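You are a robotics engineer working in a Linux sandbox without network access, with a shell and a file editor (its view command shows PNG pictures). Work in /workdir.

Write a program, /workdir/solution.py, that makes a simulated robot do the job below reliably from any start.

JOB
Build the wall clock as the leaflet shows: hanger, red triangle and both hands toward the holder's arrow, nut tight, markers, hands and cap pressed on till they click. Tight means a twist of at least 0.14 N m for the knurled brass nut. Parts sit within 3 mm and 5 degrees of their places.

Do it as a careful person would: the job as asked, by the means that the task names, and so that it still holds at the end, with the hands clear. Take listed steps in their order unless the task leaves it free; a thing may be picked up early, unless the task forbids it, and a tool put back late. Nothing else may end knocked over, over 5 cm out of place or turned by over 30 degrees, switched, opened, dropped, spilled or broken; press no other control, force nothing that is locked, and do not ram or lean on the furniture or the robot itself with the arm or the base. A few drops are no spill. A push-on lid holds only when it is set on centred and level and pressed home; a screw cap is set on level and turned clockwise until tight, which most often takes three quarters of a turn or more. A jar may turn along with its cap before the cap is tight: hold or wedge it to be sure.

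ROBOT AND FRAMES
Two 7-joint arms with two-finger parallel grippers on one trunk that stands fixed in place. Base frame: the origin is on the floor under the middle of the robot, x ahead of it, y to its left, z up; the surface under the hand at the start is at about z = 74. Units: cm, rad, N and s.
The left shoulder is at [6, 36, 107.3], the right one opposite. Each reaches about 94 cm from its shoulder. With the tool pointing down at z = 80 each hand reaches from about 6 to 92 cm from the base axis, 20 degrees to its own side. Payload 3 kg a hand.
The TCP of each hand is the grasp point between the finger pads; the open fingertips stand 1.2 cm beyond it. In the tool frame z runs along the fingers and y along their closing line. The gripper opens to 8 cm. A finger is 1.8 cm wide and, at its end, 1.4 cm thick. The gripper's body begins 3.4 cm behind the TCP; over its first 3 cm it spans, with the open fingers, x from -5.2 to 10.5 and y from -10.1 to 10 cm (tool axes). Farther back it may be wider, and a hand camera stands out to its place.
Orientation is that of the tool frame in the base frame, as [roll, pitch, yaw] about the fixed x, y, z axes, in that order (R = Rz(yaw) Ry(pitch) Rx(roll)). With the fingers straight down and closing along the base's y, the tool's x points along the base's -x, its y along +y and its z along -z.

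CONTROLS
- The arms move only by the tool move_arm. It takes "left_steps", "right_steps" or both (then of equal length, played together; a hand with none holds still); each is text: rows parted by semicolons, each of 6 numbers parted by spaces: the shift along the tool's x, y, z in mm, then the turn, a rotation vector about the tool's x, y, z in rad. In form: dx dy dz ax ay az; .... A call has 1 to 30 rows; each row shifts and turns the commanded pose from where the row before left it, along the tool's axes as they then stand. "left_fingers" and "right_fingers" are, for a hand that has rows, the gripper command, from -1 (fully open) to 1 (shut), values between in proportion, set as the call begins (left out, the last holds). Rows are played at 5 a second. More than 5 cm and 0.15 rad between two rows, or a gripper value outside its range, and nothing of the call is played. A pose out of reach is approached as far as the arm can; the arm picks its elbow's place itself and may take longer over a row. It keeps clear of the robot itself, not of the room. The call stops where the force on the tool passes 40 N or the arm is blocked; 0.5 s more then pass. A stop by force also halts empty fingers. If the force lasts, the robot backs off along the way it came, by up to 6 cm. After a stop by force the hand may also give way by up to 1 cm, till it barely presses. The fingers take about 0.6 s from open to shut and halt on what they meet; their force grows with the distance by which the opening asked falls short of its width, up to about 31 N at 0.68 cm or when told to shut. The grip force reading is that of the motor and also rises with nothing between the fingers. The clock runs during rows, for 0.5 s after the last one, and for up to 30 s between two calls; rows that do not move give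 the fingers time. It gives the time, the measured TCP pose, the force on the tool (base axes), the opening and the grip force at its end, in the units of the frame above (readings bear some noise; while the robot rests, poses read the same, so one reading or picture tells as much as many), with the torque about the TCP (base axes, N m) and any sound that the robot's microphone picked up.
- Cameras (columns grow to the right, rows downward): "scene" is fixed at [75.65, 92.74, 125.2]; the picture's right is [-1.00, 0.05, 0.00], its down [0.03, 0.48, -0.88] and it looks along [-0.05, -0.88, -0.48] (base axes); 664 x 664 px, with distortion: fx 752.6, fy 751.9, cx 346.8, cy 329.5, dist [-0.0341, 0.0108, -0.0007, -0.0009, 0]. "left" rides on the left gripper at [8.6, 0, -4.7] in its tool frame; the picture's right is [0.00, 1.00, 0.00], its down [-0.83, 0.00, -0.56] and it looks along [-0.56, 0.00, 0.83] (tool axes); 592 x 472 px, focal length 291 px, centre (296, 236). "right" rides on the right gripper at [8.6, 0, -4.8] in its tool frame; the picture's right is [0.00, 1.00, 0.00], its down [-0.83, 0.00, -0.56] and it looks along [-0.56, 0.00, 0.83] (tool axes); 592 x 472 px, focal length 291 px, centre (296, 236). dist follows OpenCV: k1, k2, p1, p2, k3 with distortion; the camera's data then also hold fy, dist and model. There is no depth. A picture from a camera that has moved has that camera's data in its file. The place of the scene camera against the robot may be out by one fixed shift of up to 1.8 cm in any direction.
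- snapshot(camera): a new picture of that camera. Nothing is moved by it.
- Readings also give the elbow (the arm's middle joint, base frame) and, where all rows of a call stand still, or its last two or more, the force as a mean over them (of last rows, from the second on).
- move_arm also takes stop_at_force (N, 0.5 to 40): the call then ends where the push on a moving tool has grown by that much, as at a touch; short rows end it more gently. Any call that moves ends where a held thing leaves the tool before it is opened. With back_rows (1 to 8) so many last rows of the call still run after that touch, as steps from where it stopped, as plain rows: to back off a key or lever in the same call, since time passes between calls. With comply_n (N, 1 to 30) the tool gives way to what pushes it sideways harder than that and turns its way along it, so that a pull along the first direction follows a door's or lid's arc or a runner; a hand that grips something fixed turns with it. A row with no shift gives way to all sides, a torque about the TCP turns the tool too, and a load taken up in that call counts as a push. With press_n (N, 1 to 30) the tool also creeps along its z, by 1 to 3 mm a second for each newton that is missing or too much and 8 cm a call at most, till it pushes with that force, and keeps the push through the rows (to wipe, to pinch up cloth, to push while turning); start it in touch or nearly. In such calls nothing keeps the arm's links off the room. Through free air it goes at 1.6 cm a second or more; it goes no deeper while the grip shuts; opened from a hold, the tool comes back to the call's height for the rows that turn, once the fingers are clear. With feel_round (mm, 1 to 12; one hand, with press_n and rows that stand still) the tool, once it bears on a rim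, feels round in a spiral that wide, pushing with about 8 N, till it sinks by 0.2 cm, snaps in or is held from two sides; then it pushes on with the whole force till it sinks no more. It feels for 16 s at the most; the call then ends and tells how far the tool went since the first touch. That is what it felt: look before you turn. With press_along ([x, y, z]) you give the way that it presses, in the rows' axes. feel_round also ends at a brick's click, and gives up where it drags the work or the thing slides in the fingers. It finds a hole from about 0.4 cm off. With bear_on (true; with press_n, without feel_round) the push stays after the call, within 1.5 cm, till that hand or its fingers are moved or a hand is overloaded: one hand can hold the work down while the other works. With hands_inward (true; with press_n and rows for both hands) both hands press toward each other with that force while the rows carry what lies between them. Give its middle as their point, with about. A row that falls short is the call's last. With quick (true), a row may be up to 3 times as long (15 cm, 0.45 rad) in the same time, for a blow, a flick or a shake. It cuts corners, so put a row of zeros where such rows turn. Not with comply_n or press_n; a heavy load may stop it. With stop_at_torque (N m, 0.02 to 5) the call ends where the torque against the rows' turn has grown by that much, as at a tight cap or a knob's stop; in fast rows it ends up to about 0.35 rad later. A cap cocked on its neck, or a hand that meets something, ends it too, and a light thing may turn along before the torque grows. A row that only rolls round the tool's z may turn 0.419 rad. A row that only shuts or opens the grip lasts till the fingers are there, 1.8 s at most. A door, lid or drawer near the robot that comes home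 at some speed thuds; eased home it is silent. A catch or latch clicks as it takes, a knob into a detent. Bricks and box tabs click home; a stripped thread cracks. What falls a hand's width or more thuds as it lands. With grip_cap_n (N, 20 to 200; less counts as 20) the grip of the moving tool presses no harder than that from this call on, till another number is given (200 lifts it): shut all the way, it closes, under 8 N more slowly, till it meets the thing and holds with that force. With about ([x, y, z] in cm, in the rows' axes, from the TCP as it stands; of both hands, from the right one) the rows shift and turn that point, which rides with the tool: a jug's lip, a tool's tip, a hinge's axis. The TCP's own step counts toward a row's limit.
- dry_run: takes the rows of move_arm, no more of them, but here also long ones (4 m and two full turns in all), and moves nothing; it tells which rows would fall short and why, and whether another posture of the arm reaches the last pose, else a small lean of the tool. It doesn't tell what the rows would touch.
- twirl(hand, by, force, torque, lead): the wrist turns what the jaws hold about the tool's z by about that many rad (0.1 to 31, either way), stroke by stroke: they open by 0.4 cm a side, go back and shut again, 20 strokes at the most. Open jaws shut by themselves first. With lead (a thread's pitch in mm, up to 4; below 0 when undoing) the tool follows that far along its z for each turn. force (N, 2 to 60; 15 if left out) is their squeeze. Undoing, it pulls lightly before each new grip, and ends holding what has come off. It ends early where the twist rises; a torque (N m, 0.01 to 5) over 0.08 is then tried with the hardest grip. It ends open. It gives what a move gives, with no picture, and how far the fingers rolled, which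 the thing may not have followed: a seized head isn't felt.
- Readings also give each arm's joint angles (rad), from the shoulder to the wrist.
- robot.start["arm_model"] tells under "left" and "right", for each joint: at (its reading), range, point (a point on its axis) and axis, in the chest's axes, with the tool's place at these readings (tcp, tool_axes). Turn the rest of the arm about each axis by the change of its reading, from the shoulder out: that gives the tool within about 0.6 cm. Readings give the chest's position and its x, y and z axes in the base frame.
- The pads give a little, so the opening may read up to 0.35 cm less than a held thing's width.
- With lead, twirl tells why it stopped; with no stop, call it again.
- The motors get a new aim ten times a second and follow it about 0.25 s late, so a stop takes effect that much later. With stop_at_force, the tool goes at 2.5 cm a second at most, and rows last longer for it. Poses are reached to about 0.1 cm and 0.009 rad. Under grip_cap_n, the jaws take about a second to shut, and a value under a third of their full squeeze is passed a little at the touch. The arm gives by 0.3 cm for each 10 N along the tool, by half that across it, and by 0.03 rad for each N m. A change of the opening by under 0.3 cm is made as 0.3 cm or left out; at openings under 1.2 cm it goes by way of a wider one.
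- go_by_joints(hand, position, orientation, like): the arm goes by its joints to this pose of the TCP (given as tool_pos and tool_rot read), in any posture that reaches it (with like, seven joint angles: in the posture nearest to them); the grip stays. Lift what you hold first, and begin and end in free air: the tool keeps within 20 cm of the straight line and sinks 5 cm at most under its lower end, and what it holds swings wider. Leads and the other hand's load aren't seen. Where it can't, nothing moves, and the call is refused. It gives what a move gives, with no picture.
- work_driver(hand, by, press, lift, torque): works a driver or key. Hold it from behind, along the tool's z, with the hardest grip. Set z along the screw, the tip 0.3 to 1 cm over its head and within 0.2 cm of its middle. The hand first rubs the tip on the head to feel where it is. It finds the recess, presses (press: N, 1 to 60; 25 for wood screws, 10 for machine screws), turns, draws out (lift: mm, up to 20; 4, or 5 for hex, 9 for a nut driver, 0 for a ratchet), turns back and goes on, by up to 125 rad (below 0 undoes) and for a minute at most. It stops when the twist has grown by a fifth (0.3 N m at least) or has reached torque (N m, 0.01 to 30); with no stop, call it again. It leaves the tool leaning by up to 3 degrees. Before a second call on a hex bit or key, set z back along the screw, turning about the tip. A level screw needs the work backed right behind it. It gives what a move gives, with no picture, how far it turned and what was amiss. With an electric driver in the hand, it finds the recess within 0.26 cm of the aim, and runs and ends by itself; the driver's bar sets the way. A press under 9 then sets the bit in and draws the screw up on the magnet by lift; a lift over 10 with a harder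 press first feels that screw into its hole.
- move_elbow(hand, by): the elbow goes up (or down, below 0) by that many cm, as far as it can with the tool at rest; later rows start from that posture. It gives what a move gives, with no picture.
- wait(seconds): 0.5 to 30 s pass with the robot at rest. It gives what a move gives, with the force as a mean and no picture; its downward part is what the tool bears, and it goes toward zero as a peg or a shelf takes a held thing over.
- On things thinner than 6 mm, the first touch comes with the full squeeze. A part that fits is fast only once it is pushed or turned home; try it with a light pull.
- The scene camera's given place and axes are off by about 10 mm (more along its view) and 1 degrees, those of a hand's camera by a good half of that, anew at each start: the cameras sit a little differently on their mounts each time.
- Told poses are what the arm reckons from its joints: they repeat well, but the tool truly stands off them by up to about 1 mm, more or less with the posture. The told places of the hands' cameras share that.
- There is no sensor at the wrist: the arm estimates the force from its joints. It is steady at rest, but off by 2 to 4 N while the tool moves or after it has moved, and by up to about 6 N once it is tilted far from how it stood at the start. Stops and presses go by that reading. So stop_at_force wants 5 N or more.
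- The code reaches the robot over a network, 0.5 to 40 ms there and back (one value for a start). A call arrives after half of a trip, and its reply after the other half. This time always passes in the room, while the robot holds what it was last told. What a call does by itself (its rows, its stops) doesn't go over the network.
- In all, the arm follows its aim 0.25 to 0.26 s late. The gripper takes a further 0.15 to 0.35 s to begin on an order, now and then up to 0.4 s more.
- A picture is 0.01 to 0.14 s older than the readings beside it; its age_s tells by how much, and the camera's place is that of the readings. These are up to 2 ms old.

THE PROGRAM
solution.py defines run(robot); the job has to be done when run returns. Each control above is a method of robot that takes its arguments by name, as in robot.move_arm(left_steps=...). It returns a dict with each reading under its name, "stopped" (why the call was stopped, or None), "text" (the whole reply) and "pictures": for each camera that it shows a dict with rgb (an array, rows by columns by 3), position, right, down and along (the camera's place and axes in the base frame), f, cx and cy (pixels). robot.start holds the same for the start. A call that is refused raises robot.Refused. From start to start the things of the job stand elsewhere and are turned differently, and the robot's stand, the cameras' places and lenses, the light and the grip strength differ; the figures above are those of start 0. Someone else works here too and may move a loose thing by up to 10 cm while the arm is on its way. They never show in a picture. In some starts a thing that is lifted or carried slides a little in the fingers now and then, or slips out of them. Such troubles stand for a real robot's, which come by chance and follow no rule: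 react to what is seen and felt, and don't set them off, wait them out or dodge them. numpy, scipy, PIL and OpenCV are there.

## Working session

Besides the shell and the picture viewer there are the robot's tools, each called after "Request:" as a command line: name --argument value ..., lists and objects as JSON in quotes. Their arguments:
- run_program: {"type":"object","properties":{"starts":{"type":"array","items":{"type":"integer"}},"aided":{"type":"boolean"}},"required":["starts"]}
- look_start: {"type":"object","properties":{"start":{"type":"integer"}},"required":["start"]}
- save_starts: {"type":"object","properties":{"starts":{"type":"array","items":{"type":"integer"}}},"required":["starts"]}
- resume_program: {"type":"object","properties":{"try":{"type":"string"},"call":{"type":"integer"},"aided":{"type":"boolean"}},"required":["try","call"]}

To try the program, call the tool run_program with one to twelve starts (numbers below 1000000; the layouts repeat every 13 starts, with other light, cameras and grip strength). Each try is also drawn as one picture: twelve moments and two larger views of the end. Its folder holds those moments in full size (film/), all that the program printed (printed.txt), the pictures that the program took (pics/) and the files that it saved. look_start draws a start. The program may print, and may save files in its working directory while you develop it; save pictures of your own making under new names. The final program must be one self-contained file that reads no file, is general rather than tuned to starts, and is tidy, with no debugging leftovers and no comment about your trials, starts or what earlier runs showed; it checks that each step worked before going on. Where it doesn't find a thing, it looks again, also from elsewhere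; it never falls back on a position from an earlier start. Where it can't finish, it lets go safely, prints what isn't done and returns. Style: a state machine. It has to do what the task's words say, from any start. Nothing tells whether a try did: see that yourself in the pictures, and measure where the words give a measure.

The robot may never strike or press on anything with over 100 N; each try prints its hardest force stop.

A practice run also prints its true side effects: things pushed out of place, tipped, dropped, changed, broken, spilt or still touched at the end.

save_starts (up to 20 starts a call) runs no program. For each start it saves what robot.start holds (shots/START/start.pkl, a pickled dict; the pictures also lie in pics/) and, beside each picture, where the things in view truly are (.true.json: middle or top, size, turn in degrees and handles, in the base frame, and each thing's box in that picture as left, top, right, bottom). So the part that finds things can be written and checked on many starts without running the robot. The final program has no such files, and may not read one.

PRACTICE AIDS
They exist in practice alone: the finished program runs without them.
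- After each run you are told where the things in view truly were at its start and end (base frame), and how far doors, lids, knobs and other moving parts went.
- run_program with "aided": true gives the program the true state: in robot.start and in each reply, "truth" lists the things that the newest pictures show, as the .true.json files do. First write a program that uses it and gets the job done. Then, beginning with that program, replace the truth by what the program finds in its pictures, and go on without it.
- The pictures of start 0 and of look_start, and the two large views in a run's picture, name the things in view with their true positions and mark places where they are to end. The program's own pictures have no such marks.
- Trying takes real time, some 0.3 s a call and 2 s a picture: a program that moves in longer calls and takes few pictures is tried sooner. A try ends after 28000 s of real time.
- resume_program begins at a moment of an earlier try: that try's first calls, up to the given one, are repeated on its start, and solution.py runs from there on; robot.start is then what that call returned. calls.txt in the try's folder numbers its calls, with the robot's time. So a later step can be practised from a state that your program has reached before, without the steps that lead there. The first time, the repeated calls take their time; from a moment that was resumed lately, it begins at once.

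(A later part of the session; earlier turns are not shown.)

```bash
cd /workdir && wc -l src/*.py && cat runs/020_start0/log.txt | cut -c1-220
```

```text
   93 src/dev.py
   84 src/p1_geometry.py
   84 src/p2_shapes.py
   96 src/p3_kit.py
  211 src/p4_vision.py
  126 src/p5_find.py
  213 src/p6_arms.py
   72 src/p7_plan.py
  507 src/p8_job.py
 1486 total
STATE calibrate finding the holder call 0 t 0.0
   #1 r 8 [ 49.98 -50.   102.02] F [-0.3  1.4 -0.4] tz 0.13 op 8.01 0.0
   #2 l 27 [ 59.49  34.02 109.18] F [ 0.1 -0.8  2.2] tz 0.18 op 8.01 0.1 left=-1.0
   LOOK v001 left [ 59.49  34.02 109.18   0.29  34.26  -0.09]
   FIT find_board [1] [74.51 15.37 75.81  0.    0.    0.18] d [ 0.11  0.03 -0.06  0.    0.    0.18] 1.00 
   #4 l 12 [71.5  12.45 88.27] F [-0.2 -0.6  1.6] tz 0.17 op 8.01 0.0 left=-1.0
   LOOK v002 left [ 71.5   12.45  88.27 -34.32  20.28  17.39]
   #6 l 9 [71.94 16.12 89.46] F [ 0.1 -0.2  0.7] tz 0.08 op 5.49 0.1 left=-0.38
   LOOK v003 left [ 71.94  16.12  89.46 -16.79  45.49  -0.09]
   #8 l 8 [72.46 16.06 86.77] F [0.5 0.2 0.7] tz 0.06 op 3.0 0.0 left=0.25
   LOOK v004 left [ 72.46  16.06  86.77 -16.5   23.09  -0.21]
   #10 l 7 [79.55 13.79 93.92] F [0.  0.3 0.8] tz -0.1 op 1.5 0.0 left=0.62
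   LOOK v005 left [ 79.55  13.79  93.92 -16.9    5.67   0.21]
   #12 l 11 [74.18 15.2  88.87] F [0.3 0.1 1.5] tz 0.13 op 7.98 0.0 left=-1.0
   LOOK v006 left [74.18 15.2  88.87 29.28 17.19 -0.21]
   #14 l 11 [73.63 12.26 88.47] F [1.3 1.4 0.8] tz 0.08 op 5.49 0.1 left=-0.38
   LOOK v007 left [73.63 12.26 88.47 74.77 28.71  0.21]
   #16 l 8 [72.47 20.01 90.99] F [-0.2  0.8  0.2] tz -0.09 op 2.97 0.0 left=0.25
   LOOK v008 left [ 72.47  20.01  90.99  75.     6.02 -11.72]
   #18 l 11 [74.6  21.07 89.64] F [1.2 0.5 0.2] tz 0.04 op 1.47 0.0 left=0.62
   LOOK v009 left [ 74.6   21.07  89.64 120.38  -0.    11.72]
   #20 l 11 [68.41 17.19 87.33] F [1.5 0.5 1.8] tz 0.08 op 8.01 0.0 left=-1.0
   LOOK v010 left [ 68.41  17.19  87.33 163.41 -11.63   0.02]
   #22 l 6 [67.68 17.45 93.36] F [1.1 1.6 1.3] tz -0.08 op 5.49 0.1 left=-0.38
   LOOK v011 left [ 67.68  17.45  93.36 163.18   0.    -0.03]
   CAL [0.06 0.18 0.86 0.06 0.2  0.05] [74.29 15.04 74.88 -0.07 -0.14  0.17] 0.99
   #24 l 11 [ 49.9   49.95 102.01] F [1.3 0.7 1.6] tz 0.04 op 5.49 0.0
   #25 r 27 [ 61.5  -10.09 109.26] F [ 0.1 -1.7  0.6] tz 0.1 op 8.01 0.1 right=-1.0
   LOOK v012 right [ 61.5  -10.09 109.26  -0.23  34.49   0.21]
   FIT find_board [12] [74.06 14.82 75.41  0.    0.    0.05] d [ 0.18  0.21 -0.46  0.    0.    0.05] 1.00 
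   #27 r 12 [69.53 15.37 87.99] F [ 0.7 -1.   0.6] tz -0.13 op 8.01 0.1 right=-1.0
   LOOK v013 right [ 69.53  15.37  87.99  53.92  25.67 -17.17]
   #29 r 9 [71.88 13.32 89.44] F [ 1.1 -0.6 -0.6] tz 0.0 op 5.49 0.1 right=-0.38
   LOOK v014 right [71.88 13.32 89.44 36.9  45.72  0.09]
   #31 r 8 [72.39 13.48 86.79] F [ 1.7 -0.6  1.3] tz 0.02 op 3.0 0.1 right=0.25
   LOOK v015 right [72.39 13.48 86.79 36.9  23.03 -0.38]
   #33 r 6 [73.62 14.42 94.6 ] F [ 1.2 -1.2 -0.8] tz 0.1 op 1.5 0.0 right=0.62
   LOOK v016 right [73.62 14.42 94.6  36.61 22.92  0.38]
   #35 r 11 [72.02 12.45 88.52] F [ 1.6 -0.2  1.4] tz 0.05 op 7.98 0.0 right=-1.0
   LOOK v017 right [72.02 12.45 88.52 -9.28 23.09 11.32]
   #37 r 11 [72.47  8.87 90.6 ] F [ 0.7  0.5 -2. ] tz -0.15 op 5.49 0.1 right=-0.38
   LOOK v018 right [ 72.47   8.87  90.6  -54.89   5.73  17.17]
   #39 r 11 [69.04  6.43 89.82] F [ 2.6  0.5 -0.5] tz 0.05 op 3.0 0.0 right=0.25
   LOOK v019 right [  69.04    6.43   89.82 -100.9   -11.52   11.21]
   #41 r 10 [65.59  8.46 87.98] F [ 1.5  0.3 -0.1] tz 0.14 op 1.5 0.0 right=0.62
   LOOK v020 right [  65.59    8.46   87.98 -143.12  -20.11   -0.09]
   #43 r 6 [65.49  8.38 91.46] F [ 0.7  0.  -1.3] tz 0.04 op 7.98 0.0 right=-1.0
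   LOOK v021 right [  65.49    8.38   91.46 -142.9   -11.52    0.21]
   CAL [-0.18  0.03  0.28  0.13  0.25  0.15] [74.21 14.92 74.78  0.03 -0.01 -0.04] 0.99
STATE pick_movement movement call 44 t 64.2
   #45 r 16 [ 49.74 -49.92 101.95] F [ 0.4  0.7 -1. ] tz 0.15 op 7.98 0.2
   #46 l 25 [ 59.4   34.04 109.23] F [-0.1 -0.1  0.5] tz 0.01 op 8.01 0.1 left=-1.0
   LOOK v022 left [ 59.4   34.04 109.23   0.11  34.32  -0.03]
   FIT find_dial [22] [63.38 42.12 81.09 -0.07  0.13  6.45] d [-0.01 -0.03  0.07 -0.07  0.13  0.45] 0.93 T dial [63.3, 42.1, 80.5] -84.0 0
   #48 l 3 [ 59.48  33.96 109.31] F [0.1 0.5 0.9] tz -0.04 op 8.01 0.1 left=-1.0
   LOOK v023 left [ 59.48  33.96 109.31   0.11  34.21  -0.03]
   FIT find_movement [23] [ 80.23  39.4   73.53   0.     0.   -21.89] d [ 0.22  0.04 -0.49  0.    0.    2.11] 1.00 T movement [80.4, 40.3, 77.4] -22.0 0
   #50 l 7 [73.78 39.08 88.21] F [-0.3  0.2  0. ] tz 0.0 op 8.01 0.1
   LOOK v024 left [73.78 39.08 88.21  2.41 34.38  0.21]
   FIT find_movement [24] [ 79.97  39.34  73.91   0.     0.   -21.76] d [-0.03  0.01 -0.1   0.    0.   -0.76] 1.00 T movement [80.4, 40.3, 77.4] -22.0 0
   #52 l 15 [80.01 39.25 87.48] F [1.1 0.9 0.8] tz 0.09 op 3.48 0.0 left=0.12
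   LOOK v025 left [80.01 39.25 87.48 89.67 -0.11 -0.09]
   FIT pick_movement [25] [79.93 39.22 74.    0.    0.   68.21] d [-0.04 -0.11 -0.02  0.    0.   -0.03] 0.77 T movement [80.4, 40.3, 77.4] -22.0 0
   #54 l 4 [79.97 39.3  82.45] F [2.1 0.3 0.8] tz 0.1 op 3.48 0.2 left=0.12
   LOOK v026 left [79.97 39.3  82.45 90.18 -0.06 -0.21]
   FIT pick_movement [25, 26] [79.93 39.19 73.95  0.    0.   68.19] d [-0.05 -0.15 -0.04  0.    0.   -0.02] 0.76 T movement [80.4, 40.3, 77.4] -22.0 0
   #56 l 10 [79.87 39.2  78.37] F [2.3 0.2 1.6] tz 0.23 op 3.48 0.1 stop_at_force=10
   #57 l 8 [79.87 39.2  78.39] F [2.3 0.3 2. ] tz 0.22 op 0.66 30.9 grip_cap_n=200 left=1.0
   #58 l 4 [79.87 39.19 81.4 ] F [2.4 0.8 1.1] tz -0.02 op 0.66 31.1
STATE seat_movement movement call 58 t 88.7
   #59 l 16 [72.96 15.07 83.28] F [1.2 0.8 0.8] tz 0.18 op 0.66 31.1
   LOOK v027 left [72.96 15.07 83.28 21.89  0.29  0.03]
   FIT look [27] [72.91 15.12 78.81 -0.1  -1.52  0.57] d [-0.07  0.05 -0.03  0.   -1.16  0.67] 0.96 T movement [74.2, 15.1, 82.2] -90.0 0
   #61 l 5 [73.2  15.02 81.04] F [1.5 1.2 0.5] tz 0.13 op 0.66 30.6
   LOOK v028 left [73.2  15.02 81.04 21.89 -1.03  0.09]
   FIT look [28] [73.05 15.04 76.56 -1.39 -0.45  1.54] d [ 0.   -0.   -0.01 -0.85 -0.18  0.96] 0.87 T movement [74.4, 15.0, 80.0] -90.0 1
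   #63 l 3 [73.21 15.01 80.36] F [ 1.2  0.6 -0.4] tz 0.15 op 0.66 30.9
   #64 l 11 [73.21 14.93 80.04] F [ 1.4 -0.1  0.5] tz 0.2 op 0.66 31.0 stop_at_force=6 STOP stopped in row 7 (left hand): the force on the tool changed by as much as was asked; the commanded pose now lies on the row's li
   #65 l 3 [73.22 15.05 79.65] F [-1.5  0.5 10.4] tz 0.02 op 0.69 31.3 press_n=9 feel_round=3.0 [-0.03, 0.09, -0.38]
   #66 l 3 [73.17 15.03 79.67] F [1.7 0.6 5. ] tz 0.02 op 0.69 30.9
   #67 l 3 [73.16 15.01 79.73] F [1.6 0.6 1.9] tz 0.05 op 0.69 31.2
   #68 l 4 [73.19 15.09 79.73] F [1.5 1.4 3. ] tz 0.08 op 2.97 0.1 left=0.25
   #69 l 5 [73.18 15.07 84.76] F [1.4 0.7 1.3] tz -0.12 op 2.97 0.0
STATE check_movement movement call 69 t 119.8
   #70 l 8 [73.29 14.94 87.04] F [1.2 0.3 2. ] tz -0.03 op 8.01 0.0 left=-1.0
   LOOK v029 left [ 73.29  14.94  87.04 -17.3   11.57   0.03]
   #72 l 6 [68.74 16.39 86.14] F [0.  0.1 3.3] tz 0.12 op 8.01 0.0 left=-1.0
   LOOK v030 left [ 68.74  16.39  86.14 -17.07  34.21   0.03]
   FIT check_movement [29, 30] [73.73 15.09 75.15  1.36 -5.41  1.18] d [ 0.69  0.06  0.24  1.36 -5.41  1.01] 0.61 T movement [74.4, 15.0, 78.9] -89.0 9
PRINT movement: the movement is not down in its pocket
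   #74 l 12 [ 50.1   50.13 101.81] F [1.7 1.6 1.3] tz 0.01 op 8.01 0.1
PRINT not done: movement, red spacer, dial, washer, nut, tightening the nut, gold marker at 12 o'clock, gold marker at 9 o'clock, gold marker at 6 o'clock, gold marker at 3 o'clock, pressing the gold markers, white marke
```

```bash
cd /workdir && cat src/p1*.py src/p2*.py src/p3*.py
```

```text
"""Builds the wall clock kit with two arms, in the order of the leaflet.

The program is a state machine (class Job).  Every part is found in the hand cameras' pictures
by colour, measured by its edges, looked at again in the fingers and checked on its seat.

Units are cm, rad and N.  A thing's pose is [x, y, z, tilt about x, tilt about y, yaw].  A
hand's pose is [x, y, z, azimuth, lean, roll]: its camera stands out toward the azimuth, and
its fingers lean that way from straight down.
"""
from dataclasses import dataclass, field
from enum import Enum

import cv2
import numpy as np
from scipy.ndimage import gaussian_filter1d
from scipy.optimize import least_squares
from scipy.spatial.transform import Rotation

# ----------------------------------------------------------------------------------- geometry

UP = np.array([0.0, 0.0, 1.0])
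TURN = 2 * np.pi


def rotation(*vector):
    return Rotation.from_rotvec(vector).as_matrix()


def heading(angle):
    return np.array([np.cos(angle), np.sin(angle), 0.0])


def bearing(vector):
    return np.arctan2(vector[1], vector[0])


def wrap(angle, period=TURN):
    return (angle + period / 2) % period - period / 2


def gap(a, b):
    """Distance between two places as seen from above."""
    return float(np.hypot(a[0] - b[0], a[1] - b[1]))


def level(place, yaw=0.0):
    """Pose of a thing that stands level."""
    return np.array([place[0], place[1], place[2], 0.0, 0.0, yaw])


def thing_axes(pose):
    return rotation(pose[3], pose[4], 0) @ rotation(0, 0, pose[5])


def thing_pose(place, axes):
    hinge = np.cross(UP, axes[:, 2])
    size = np.linalg.norm(hinge)
    tilt = hinge * np.arctan2(size, axes[2, 2]) / size if size > 1e-9 else np.zeros(3)
    return np.r_[place, tilt[:2], bearing(rotation(*-tilt) @ axes[:, 0])]


def tilt_of(pose):
    return float(np.hypot(pose[3], pose[4]))


def on(pose, points):
    """Base frame places of points given in a thing's own frame."""
    return np.asarray(points, float) @ thing_axes(pose).T + pose[:3]


def hand_axes(azimuth, lean=0.0, roll=0.0):
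    return (rotation(0, 0, azimuth) @ np.diag([1.0, -1.0, -1.0])
            @ rotation(0, lean, 0) @ rotation(roll, 0, 0))


def hand_pose(place, azimuth, lean=0.0, point=(0, 0, 0), roll=0.0):
    """The pose that brings a point of the tool frame to a place."""
    return np.r_[np.asarray(place[:3]) - hand_axes(azimuth, lean, roll) @ point, azimuth, lean, roll]


def moved(pose, shift=(0, 0, 0), up=0.0):
    return np.r_[pose[:3] + shift + up * UP, pose[3:]]


# ------------------------------------------------------------------------- outlines of things

# An edge between two faces (elevations of their normals, in degrees) counts only where it
# stands against the background.  An edge given without faces always counts.
FOOT, BRIM = (-90, 0), (0, 90)


class Shape:
    """The edges of a thing in its own frame.  Level edges run counter-clockwise."""

    def __init__(self, tint=None):
        self.tint = tint
        self.points = np.zeros((0, 3))
        self.tangents = np.zeros((0, 3))
        self.normals = np.zeros((0, 2, 3))
        self.walls = []

    def _add(self, points, tangents, faces):
        rise = np.radians(faces or (90, -90))[None, :, None]
        normals = np.cos(rise) * np.cross(tangents, UP)[:, None] + np.sin(rise) * UP
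        self.points = np.vstack([self.points, points])
        self.tangents = np.vstack([self.tangents, tangents])
        self.normals = np.vstack([self.normals, normals])
        return self

    def ring(self, radius, z, faces=None, centre=(0, 0), count=32):
        angle = np.arange(count) * TURN / count
        cos, sin, zero = np.cos(angle), np.sin(angle), np.zeros(count)
        points = np.c_[centre[0] + radius * cos, centre[1] + radius * sin, zero + z]
        return self._add(points, np.c_[-sin, cos, zero], faces)

    def line(self, start, end, z, faces=None, count=12):
        start, end = np.r_[start, z], np.r_[end, z]
        share = 0.05 + 0.9 * (np.arange(count)[:, None] + 0.5) / count
        along = (end - start) / np.linalg.norm(end - start)
        return self._add(start + share * (end - start), np.tile(along, (count, 1)), faces)

    def polygon(self, corners, z, faces=None, count=12):
        for start, end in zip(corners, corners[1:] + corners[:1]):
            self.line(start, end, z, faces, count)
        return self

    def wall(self, radius, low, high, centre=(0, 0), count=5):
        """The two flanks of an upright cylinder."""
        heights = low + (high - low) * (np.arange(count) + 0.5) / count
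        self.walls.append((radius, np.r_[centre, 0.0], heights))
        return self

    def tube(self, radius, height, bore):
        return self.ring(radius, height).ring(bore, height, count=20) \
            .ring(radius, 0, FOOT).wall(radius, 0, height)

    def stud(self, profile, centre=(0, 0), count=32):
        """A convex turned body; the profile lists (radius, z) from its foot to its top."""
        steps = np.diff(profile, axis=0)
        rises = [-90, *np.degrees(np.arctan2(-steps[:, 0], steps[:, 1])), 90]
        for k, (radius, z) in enumerate(profile):
            self.ring(radius, z, (rises[k], rises[k + 1]), centre, count)
        return self.wall(*profile[0], profile[1][1], centre)

    def outline(self, eye):
        """Points and tangents of the edges that an eye sees, all in the thing's frame."""
        facing = (self.normals * (eye - self.points)[:, None]).sum(2)
        seen = facing[:, 0] * facing[:, 1] < 0
        points, tangents = [self.points[seen]], [self.tangents[seen]]
        for radius, centre, heights in self.walls:
            away = gap(eye, centre)
            if away > radius + 0.15 * abs(eye[2]):
                for sign in (1, -1):
                    flank = heading(bearing(eye - centre) + sign * np.arccos(radius / away))
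                    points.append(centre + radius * flank + heights[:, None] * UP)
                    tangents.append(np.tile(UP, (len(heights), 1)))
        return np.vstack(points), np.vstack(tangents)


def rectangle(length, width):
    x, y = length / 2, width / 2
    return [(x, -y), (x, y), (-x, y), (-x, -y)]


def disc(radius, centre=(0, 0)):
    return [np.add(centre, radius * heading(a)[:2]) for a in np.arange(24) * TURN / 24]


# ------------------------------------------------- the kit (heights are above the table's top)

WARM, DARK = (0.7, 0.0, -0.7), (-0.58, -0.58, -0.58)      # how wood and rubber differ from the rest

HOLDER_TOP = 0.87
HOLDER_FACE = rectangle(23.54, 21.05)
HOLDER = Shape(WARM).polygon(HOLDER_FACE, 0, BRIM, count=25)
POCKET = np.array([-1.25, 0.0, 0.03])                     # in the holder's frame; x is the arrow
ARROW = np.array([[9.5, 0.5, 0], [9.5, -0.5, 0], [10.2, 0, 0]])

SHAFT_BRASS, SHAFT_SLEEVE, SHAFT_TIP = 4.2, 5.25, 6.7     # their tops, above the movement's foot
MOVEMENT_FACE = rectangle(5.6, 5.6)
MOVEMENT = Shape().polygon(MOVEMENT_FACE, 2.0, BRIM, 16).wall(0.395, 2.3, 4.1).wall(0.26, 4.4, 5.2)
MOVEMENT_FREE = Shape().polygon(MOVEMENT_FACE, 2.0, BRIM, 16).polygon(MOVEMENT_FACE, 0, FOOT, 16)
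HANGER = Shape().line((3.2, -0.8), (5.2, -0.8), 0.1).line((5.2, -0.8), (5.2, 0.8), 0.1) \
    .line((5.2, 0.8), (3.2, 0.8), 0.1).ring(0.4, 0.1, centre=(4.2, 0), count=12)

DIAL_RADIUS, DIAL_THICK = 9.5, 1.0
DIAL_STAND, DIAL_SEAT = 7.0, 4.3                          # its face, on the stand and in place
TRIANGLE = [(4.27, -1.22), (6.36, 0.0), (4.27, 1.22)]
HOLES = np.array([7.8 * heading(k * TURN / 12) for k in range(12)])
GOLD_HOLES = (0, 3, 6, 9)
PIN = 0.75


def marker_profile(radius, z=0.0):
    return [(radius, z), (radius, z + 0.8), (radius - 0.2, z + 1.0)]


def marker_shape(radius):
    return Shape().stud(marker_profile(radius)).ring(radius, 0.8, FOOT).ring(radius - 0.2, 1.0, (45, -90))


def dial_shape(filled=(), bare=False):
    """The dial, with its face's middle as origin and markers standing in some holes."""
    shape = Shape().ring(DIAL_RADIUS, 0, BRIM, count=120).ring(DIAL_RADIUS, -DIAL_THICK, FOOT, count=120)
    for k, hole in enumerate(HOLES[:, :2]):
        gold = k in GOLD_HOLES
        if k in filled:
            shape.ring(0.75 if gold else 0.45, 1.08, (45, -90), hole, 12)
            shape.ring(0.95 if gold else 0.65, 0.88, None, hole, 12)
        else:
            shape.ring(1.17 if gold else 0.62, 0, None, hole, 16).ring(0.285, 0, None, hole, 10)
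    return (shape.ring(0.43, 0, count=16) if bare else shape).polygon(TRIANGLE, 0, count=6)


@dataclass(eq=False)
class Tray:
    name: str
    face: list
    top: float


BOARD = Tray("parts board", rectangle(25, 11), 0.8)
BLOCK = Tray("marker block", rectangle(25, 8.4), 1.4)


@dataclass(eq=False)
class Part:
    """A small part, with the middle of its underside as origin."""
    name: str
    colour: str
    radius: float
    height: float
    shape: Shape
    tray: Tray
    slots: list                    # where it lies, in the tray's frame
    seat: float                    # where it ends
    bite: float                    # how far below its top the fingertips reach
    blade: list = field(default_factory=list)


def clock_hand(name, colour, bore, blade, slot, seat):
    (_, root), (shoulder, half), (tip, _) = blade
    corners = [(1.0, -root), (shoulder, -half), (tip, 0), (shoulder, half), (1.0, root)]
    shape = Shape().tube(0.7, 0.8, bore)
    for start, end, count in zip(corners, corners[1:], (14, 4, 4, 14)):
        shape.line(start, end, 0.15, BRIM, count).line(start, end, 0.08, FOOT, count)
    return Part(name, colour, 0.7, 0.8, shape, BOARD, [slot], seat, 0.6, corners)


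SPACER = Part("red spacer", "red", 1.4, 0.4, Shape().tube(1.4, 0.4, 0.45), BOARD,
              [(-9, 2.75, 0.8)], 2.9, 0.65)
WASHER = Part("washer", "steel", 1.05, 0.16, Shape().ring(1.05, 0.16).ring(0.45, 0.16, count=20), BOARD,
              [(-3, 2.75, 0.8)], 4.3, 0.5)
NUT = Part("nut", "brass", 1.1, 0.8, Shape().tube(1.1, 0.8, 0.4), BOARD, [(3, 2.75, 0)], 4.46, 0.6)
GOLD = Part("gold marker", "brass", 0.95, 1.0, marker_shape(0.95), BLOCK,
            [(-10.5 + 4.2 * k, y, 0) for k in (0, 1) for y in (-2.2, 2.2)], 4.36, 0.68)
WHITE = Part("white marker", "white", 0.65, 1.0, marker_shape(0.65), BLOCK,
             [(-10.5 + 4.2 * k, y, 0) for k in (2, 3, 4, 5) for y in (-2.2, 2.2)], 4.36, 0.68)
HOUR = clock_hand("hour hand", "orange", 0.273, [(0, 0.455), (3.55, 0.38), (4.38, 0)], (-10, -2.75, 0), 5.4)
MINUTE = clock_hand("minute hand", "white", 0.171, [(0, 0.35), (5.65, 0.27), (6.38, 0)], (1, -2.75, 0), 6.25)
CAP = Part("cap", "black", 0.65, 1.1, Shape().stud([(0.65, 0), (0.65, 0.8), (0.5, 0.99), (0.2, 1.09)]), BOARD,
           [(9, 2.75, 0)], 7.1, 0.85)
```

```bash
cd /workdir && cat src/p4*.py src/p5*.py
```

```text
# ------------------------------------------------------------------------------------- vision

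CAMERA = np.array([8.6, 0.0, -4.72])                      # nominal mount, in the tool frame
CAMERA_AXES = rotation(0, -0.5974, 0) @ rotation(0, 0, np.pi / 2)
PAD_EDGES = [((0.709, 0.75, 1.094), (0.709, 0.25, 1.094)),            # y counts from the pad's face
             ((0.915, 0.94, -0.35), (0.915, 0.94, 0.65)),
             ((-0.65, 0.801, -0.613), (0.6, 0.801, -0.613)),
             ((-0.863, 0.25, -0.559), (-0.863, 0.65, -0.559))]

# Hue (degrees), saturation and brightness, once the table has been made neutral and 1 bright.
COLOURS = {
    "wood": ((18, 52), (0.24, 1.0), (0.45, 9)),
    "red": ((-22, 14), (0.3, 1.0), (0.3, 9)),
    "orange": ((12, 31), (0.62, 1.0), (0.3, 9)),
    "brass": ((31, 56), (0.56, 1.0), (0.25, 9)),
    "steel": ((-999, 999), (0.0, 0.2), (0.4, 1.5)),
    "white": ((-999, 999), (0.0, 0.2), (0.75, 9)),
    "black": ((-999, 999), (0.0, 0.45), (0.0, 0.5)),
    "blue": ((175, 270), (0.25, 1.0), (0.1, 9)),
}


def likeness(rgb, colour):
    """How much each pixel is of a colour, from 0 to 1."""
    hue, saturation, value = np.moveaxis(cv2.cvtColor(rgb, cv2.COLOR_RGB2HSV), -1, 0)
    channels = ((hue + 60) % 360 - 60, saturation, value)
    share = 1.0
    for x, (low, high), soft in zip(channels, COLOURS[colour], (5, 0.08, 0.15)):
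        share = share * np.clip(1 + np.minimum(x - low, high - x) / soft, 0, 1)
    return share.astype(np.float32)


def table_colour(rgb):
    """The colour of the table, which fills most of an overview."""
    pixels = rgb[:280:3, ::3].reshape(-1, 3).astype(np.float32) + 1
    colour = np.median(pixels, 0)
    for _ in range(3):
        stray = np.ptp(pixels / colour, axis=1) + 0.3 * np.abs((pixels / colour).mean(1) - 1)
        colour = np.median(pixels[stray < np.median(stray)], 0)
    return colour.astype(np.float32)


class View:
    """A hand camera's picture, with the camera's place corrected by its mount error."""

    def __init__(self, picture, hand, opening, white, mount):
        self.rgb, self.white = np.asarray(picture["rgb"], np.float32) / white, white
        self.hand, self.opening = hand, opening
        self.focal = picture["f"]
        self.centre = np.array([picture["cx"], picture["cy"]]) - 0.5
        self.told_eye = np.array(picture["position"], float)
        u, _, vt = np.linalg.svd(np.array([picture["right"], picture["down"], picture["along"]]).T)
        self.told_axes = u @ vt
        self.set_mount(mount)
        self.free = self._beside_fingers()

    def set_mount(self, mount):
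        self.eye = self.told_eye + self.told_axes @ mount[:3]
        self.axes = self.told_axes @ rotation(*mount[3:6])

    def _beside_fingers(self):
        free = np.zeros(self.rgb.shape[:2], np.uint8)
        free[3:(432 if self.opening > 3.5 else -3), 3:-3] = 1
        pad = [(x, y, z) for x in (-1.0, 1.0) for y in (0.03, 1.5) for z in (-0.7, 1.25)]
        link = [(x, y, z) for x in (-1.2, 1.3) for y, z in ((0.2, -0.5), (1.5, -0.3), (1.5, -3.4), (4.0, -3.4))]
        for side in (1, -1):
            for body in (pad, link):
                corners = (np.array(body) + [0, self.opening / 2, 0]) * [1, side, 1]
                hull = cv2.convexHull(np.round(self.project(self.from_tool(corners))).astype(np.int32))
                cv2.fillConvexPoly(free, hull, 0)
        return free

    def from_tool(self, points):
        """Base frame places of tool frame points, as the told camera place has them."""
        return (np.asarray(points) - CAMERA) @ CAMERA_AXES @ self.told_axes.T + self.told_eye

    def project(self, points):
        seen = (points - self.eye) @ self.axes
        return seen[..., :2] / np.maximum(seen[..., 2:], 0.1) * self.focal + self.centre

    def cast(self, pixel, z):
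        """Where the ray of a pixel meets a level plane."""
        ray = self.axes @ np.r_[(pixel - self.centre) / self.focal, 1.0]
        return self.eye + ray * (z - self.eye[2]) / ray[2]

    def scale(self, place):
        """Pixels per cm at a place."""
        return self.focal / max((place[:3] - self.eye) @ self.axes[:, 2], 1.0)

    def sample(self, pixels, image=None):
        pixels = np.asarray(pixels, np.float32)
        return cv2.remap(self.rgb if image is None else image, pixels, None, cv2.INTER_LINEAR)

    def sees(self, pixels):
        return self.sample(pixels[None], self.free)[0] > 0

    def share(self, points, colour):
        """How much the points that are in view are of a colour."""
        pixels = self.project(np.asarray(points))
        pixels = pixels[self.sees(pixels)]
        return float(likeness(self.sample(pixels[None]), colour).mean()) if len(pixels) else 0.0

    def across(self, points, tangents):
        """Pixels of edge points, and the picture's directions across the edges."""
        pixels = self.project(points)
        along = self.project(points + 0.01 * tangents) - pixels
        normals = np.c_[-along[:, 1], along[:, 0]]
        return pixels, normals / np.maximum(np.linalg.norm(normals, axis=1, keepdims=True), 1e-9)

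    def edges(self, pixels, normals, reach, tint=None):
        """The strongest edge within reach of each pixel, and whether there is one."""
        steps = np.arange(-reach - 2, reach + 2.01, 0.5)
        along = np.c_[normals[:, 1], -normals[:, 0]][:, None]
        line = pixels[:, None] + steps[None, :, None] * normals[:, None]
        profile = sum(self.sample(line + k * along) for k in (-0.8, 0, 0.8)) / 3
        slope = 2 * gaussian_filter1d(profile, 1.5, axis=1, order=1)
        strength = np.linalg.norm(slope, axis=2) if tint is None else -slope @ np.array(tint)
        best = np.argmax(strength[:, 4:-4], 1) + 4
        before, peak, after = (strength[np.arange(len(best)), best + k] for k in (-1, 0, 1))
        bend = np.minimum(before - 2 * peak + after, -1e-9)
        found = (peak >= before) & (peak >= after) & (peak > 0.025)
        offset = steps[best] + 0.25 * np.clip((before - after) / bend, -1, 1)
        return pixels + offset[:, None] * normals, found


def visible_outline(view, shape, pose):
    """A shape's edge points that the view shows: in its frame, as pixels, and their normals."""
    axes = thing_axes(pose)
    points, tangents = shape.outline((view.eye - pose[:3]) @ axes)
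    pixels, normals = view.across(points @ axes.T + pose[:3], tangents @ axes.T)
    seen = view.sees(pixels)
    return points[seen], pixels[seen], normals[seen]


def match(view, colour, patches, near, radius, yaws=(0.0,), cell=0.1, rim=0.4):
    """Where a level patch of a colour, set off from what is round it, fits best.

    Returns the pose and a score from 0 (no contrast) to 1.
    """
    half = int((max(np.linalg.norm(p, axis=1).max() for p in patches) + rim) / cell) + 1
    span = int(radius / cell) + half
    grid = np.arange(-span, span + 1) * cell
    plane = np.dstack([*np.meshgrid(near[0] + grid, near[1] + grid), np.full((len(grid),) * 2, near[2])])
    pixels = view.project(plane)
    plan = likeness(view.sample(pixels), colour) * view.sample(pixels, view.free)
    brush = cv2.getStructuringElement(cv2.MORPH_ELLIPSE, (2 * round(rim / cell) + 1,) * 2)
    best = (level(near), -1.0)
    for yaw in yaws:
        inside = np.zeros((2 * half + 1,) * 2, np.float32)
        for patch in patches:
            corners = np.array(patch) @ rotation(0, 0, yaw)[:2, :2].T / cell + half
            cv2.fillPoly(inside, [np.round(16 * corners).astype(np.int32)], 1.0, shift=4)
        around = cv2.dilate(inside, brush) - inside
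        scores = cv2.matchTemplate(plan, inside / inside.sum() - around / around.sum(), cv2.TM_CCORR)
        _, score, _, (column, row) = cv2.minMaxLoc(scores)
        if score > best[1]:
            best = (level(plane[row + half, column + half], yaw), score)
    return best


def snap(view, shape, pose, radius):
    """Shifts a pose, by up to a radius, to where its outline lies on the most edges."""
    _, pixels, normals = visible_outline(view, shape, pose)
    if len(pixels) < 8:
        return pose
    smooth = cv2.GaussianBlur(view.rgb, (0, 0), 0.8)
    reach = max(2, int(radius * view.scale(pose)))
    shifts = np.mgrid[-reach:reach + 1, -reach:reach + 1].reshape(2, -1).T
    shifts = shifts[np.linalg.norm(shifts, axis=1) <= reach]
    spots = pixels[None] + shifts[:, None]
    slope = view.sample(spots + 0.7 * normals, smooth) - view.sample(spots - 0.7 * normals, smooth)
    score = np.sqrt(np.linalg.norm(slope, axis=2)).mean(1)
    return moved(pose, view.cast(view.project(pose[:3]) + shifts[np.argmax(score)], pose[2]) - pose[:3])


def softened(misses, width):
    """Misses shrunk beyond a width, so that stray edges weigh little in a least squares fit."""
    return np.sign(misses) * width * np.sqrt(np.log1p((misses / width) ** 2))


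def fit(views, shape, pose, spread, reach=(4, 2.5, 1.5, 1.5)):
    """Lays a shape's outline on the edges in some views.

    spread tells how far each number of the pose may be off (0 holds it).  Returns the pose
    and the share of the outline that was found.
    """
    start, spread = np.array(pose, float), np.array(spread, float)
    loose = spread > 0
    numbers, support = start.copy(), 0.0
    for pixels_off in reach:
        sightings, expected = [], 0
        for view in views:
            points, pixels, normals = visible_outline(view, shape, numbers)
            if len(points):
                edge, found = view.edges(pixels, normals, pixels_off, shape.tint)
                sightings.append((view, points[found], edge[found], normals[found]))
                expected += len(points)
        if sum(len(sighting[1]) for sighting in sightings) < 10:
            return start, 0.0

        def misses(change):
            numbers[loose] = start[loose] + change * spread[loose]
            off = np.concatenate([((view.project(on(numbers, points)) - edge) * normals).sum(1)
                                  for view, points, edge, normals in sightings])
            return np.r_[softened(off, max(0.7, pixels_off / 2.5)), change]

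        result = least_squares(misses, (numbers - start)[loose] / spread[loose], xtol=1e-4, ftol=1e-4)
        support = np.count_nonzero(np.abs(misses(result.x)[:-loose.sum()]) < 0.73) / expected
    return numbers, support


# ----------------------------------------------------------------------------- finding things

HALF_TURN = np.radians(np.arange(-90, 90, 3))
ROUGH = (8, 5, 3, 2)                                      # edge reaches from a coarse match on


def find_board(view, face, near, radius, heights=(0.0,)):
    """A wooden board with its top at the height of near; its yaw is known up to half a turn."""
    pose, score = max((match(view, "wood", [face], near[:3] + height * UP, radius, HALF_TURN, 0.25, 0.75)
                       for height in heights), key=lambda found: found[1])
    pose, support = fit([view], Shape(WARM).polygon(face, 0, count=20), pose,
                        (1, 1, 0.05 + np.ptp(heights), 0, 0, 0.1), (5, 3, 2))
    return pose if score > 0.7 and support > 0.6 else None


def find_holder(view, near, radius):
    """The holder, with its x along the arrow, in the view of a camera not yet calibrated."""
    pose = find_board(view, HOLDER_FACE, near, radius, heights=(-2, -1, 0, 1, 2))
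    if pose is None:
        return None
    for candidate in (pose, pose + [0, 0, 0, 0, 0, np.pi]):
        if view.share(on(candidate, ARROW), "red") > 0.3:
            return level(candidate, wrap(candidate[5]))
    return None


def find_dial(view, near, radius):
    """The dial without markers, its face at about the height of near."""
    pose, score = match(view, "blue", [disc(DIAL_RADIUS)], near, radius, cell=0.25, rim=1.0)
    if score < 0.3:
        return None
    pose = snap(view, Shape().ring(DIAL_RADIUS, 0, count=90), pose, 2.0)
    rings = np.vstack([HOLES[k] + np.c_[disc(0.75), np.zeros(24)] for k in GOLD_HOLES])
    triangle = np.array([(4.7, 0.5, 0), (4.7, -0.5, 0), (4.7, 0, 0), (5.2, 0, 0), (5.7, 0, 0)])
    poses = [level(pose, yaw) for yaw in np.radians(np.arange(-180, 180, 1.5))]
    pose = max(poses, key=lambda p: view.share(on(p, rings), "wood") + view.share(on(p, triangle), "red"))
    pose, support = fit([view], dial_shape(bare=True), pose, (1, 1, 1, 0.01, 0.01, 0.1), (2.5, 2, 1.5, 1.5))
    return pose if support > 0.5 and view.share(on(pose, triangle), "red") > 0.2 else None


def find_movement(view, near, radius):
    """The movement on its foot at the height of near; its yaw is known up to a quarter turn."""
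    pose, score = match(view, "black", [MOVEMENT_FACE], near[:3] + 1.6 * UP, radius,
                        HALF_TURN[15:45], cell=0.15, rim=0.9)
    pose = snap(view, MOVEMENT_FREE, moved(pose, up=-1.6), 1.2)
    pose, support = fit([view], MOVEMENT_FREE, pose, (1, 1, 0.3, 0, 0, 0.3), ROUGH)
    return pose if score > 0.5 and support > 0.5 else None


def face_hanger(views, pose):
    """Turns the movement's pose by quarter turns till its x points at the hanger."""
    poses = [pose + [0, 0, 0, 0, 0, k * np.pi / 2] for k in range(4)]
    evidence = []
    for candidate in poses:
        seen = []
        for view in views:
            _, pixels, normals = visible_outline(view, HANGER, candidate)
            steps = np.arange(-3, 3.1, 0.5)[None, :, None] * normals[:, None]
            if len(pixels):
                profile = view.sample(pixels[:, None] + steps, cv2.GaussianBlur(view.rgb, (0, 0), 1.0))
                seen.extend(np.linalg.norm(profile[:, 3:] - profile[:, :-3], axis=2).max(1))
        evidence.append(np.percentile(seen, 40) if seen else 0.0)
    runner_up, best = np.argsort(evidence)[-2:]
    return poses[best] if evidence[best] > 1.6 * evidence[runner_up] else None


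def find_part(view, part, near, radius):
    """A small part that stands level at the height of near."""
    pose, score = match(view, part.colour, [disc(part.radius)], near[:3] + 0.8 * part.height * UP, radius, cell=0.06)
    pose = level(moved(pose, up=-0.8 * part.height))
    if part.blade:
        spine = np.linspace((1.2, 0, 0.15), (part.blade[1][0], 0, 0.15), 12)
        poses = [level(pose, yaw) for yaw in np.radians(np.arange(-180, 180, 1.5))]
        pose = max(poses, key=lambda p: view.share(on(p, spine), part.colour))
    pose = snap(view, part.shape, pose, 0.45)
    pose, support = fit([view], part.shape, pose, (0.3, 0.3, 0, 0, 0, 0.1 * bool(part.blade)))
    return pose if score > 0.25 and support > 0.4 else None


def finger_edges(opening):
    """Points and tangents, in the tool frame, on the edges of the dark finger pads."""
    share = np.linspace(0, 1, 6)[:, None]
    points, tangents = [], []
    for side in (1, -1):
        for start, end in np.array(PAD_EDGES) + [0, opening / 2, 0]:
            points.append((start + share * (end - start)) * [1, side, 1])
            tangents.append(np.tile((end - start) * [side, 1, side], (len(share), 1)))
    return np.vstack(points), np.vstack(tangents)


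def calibrate(views, holder, mount):
    """Finds a camera's mount error, and the holder's pose, from the holder's and the pads' edges.

    Returns both, and the share of those edges that they explain.
    """
    numbers = np.r_[mount, holder]
    for holder_reach, pad_reach in ((3, 0), (1.6, 0), (0.8, 0), (0.3, 0), (0.2, 10), (0.2, 5), (0.15, 3), (0.15, 2)):
        sightings, expected = [], 0
        for view in views:
            view.set_mount(numbers)
            points, pixels, normals = visible_outline(view, HOLDER, numbers[6:])
            reach = max(2.0, holder_reach * view.scale(numbers[6:]))
            if len(points):
                edge, found = view.edges(pixels, normals, reach, WARM)
                sightings.append((view, True, points[found], edge[found], normals[found], reach))
                expected += len(points)
            if pad_reach:
                points, tangents = finger_edges(view.opening)
                points, ahead = view.from_tool(points), view.from_tool(points + tangents)
                pixels, normals = view.across(points, ahead - points)
                edge, found = view.edges(pixels, normals, pad_reach, DARK)
                sightings.append((view, False, points[found], edge[found], normals[found], pad_reach))
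                expected += len(points)

        def misses(trial):
            parts = []
            for view, of_holder, points, edge, normals, reach in sightings:
                view.set_mount(trial)
                off = ((view.project(on(trial[6:], points) if of_holder else points) - edge) * normals).sum(1)
                parts.append(softened(off * (0.5 if of_holder else 1.0), max(0.3, reach / 7)))
            return np.concatenate(parts)

        numbers = least_squares(misses, numbers, x_scale=[1, 1, 1, 0.03, 0.03, 0.03] * 2, ftol=1e-5).x
    return numbers[:6], numbers[6:], np.count_nonzero(np.abs(misses(numbers)) < 0.45) / expected
```

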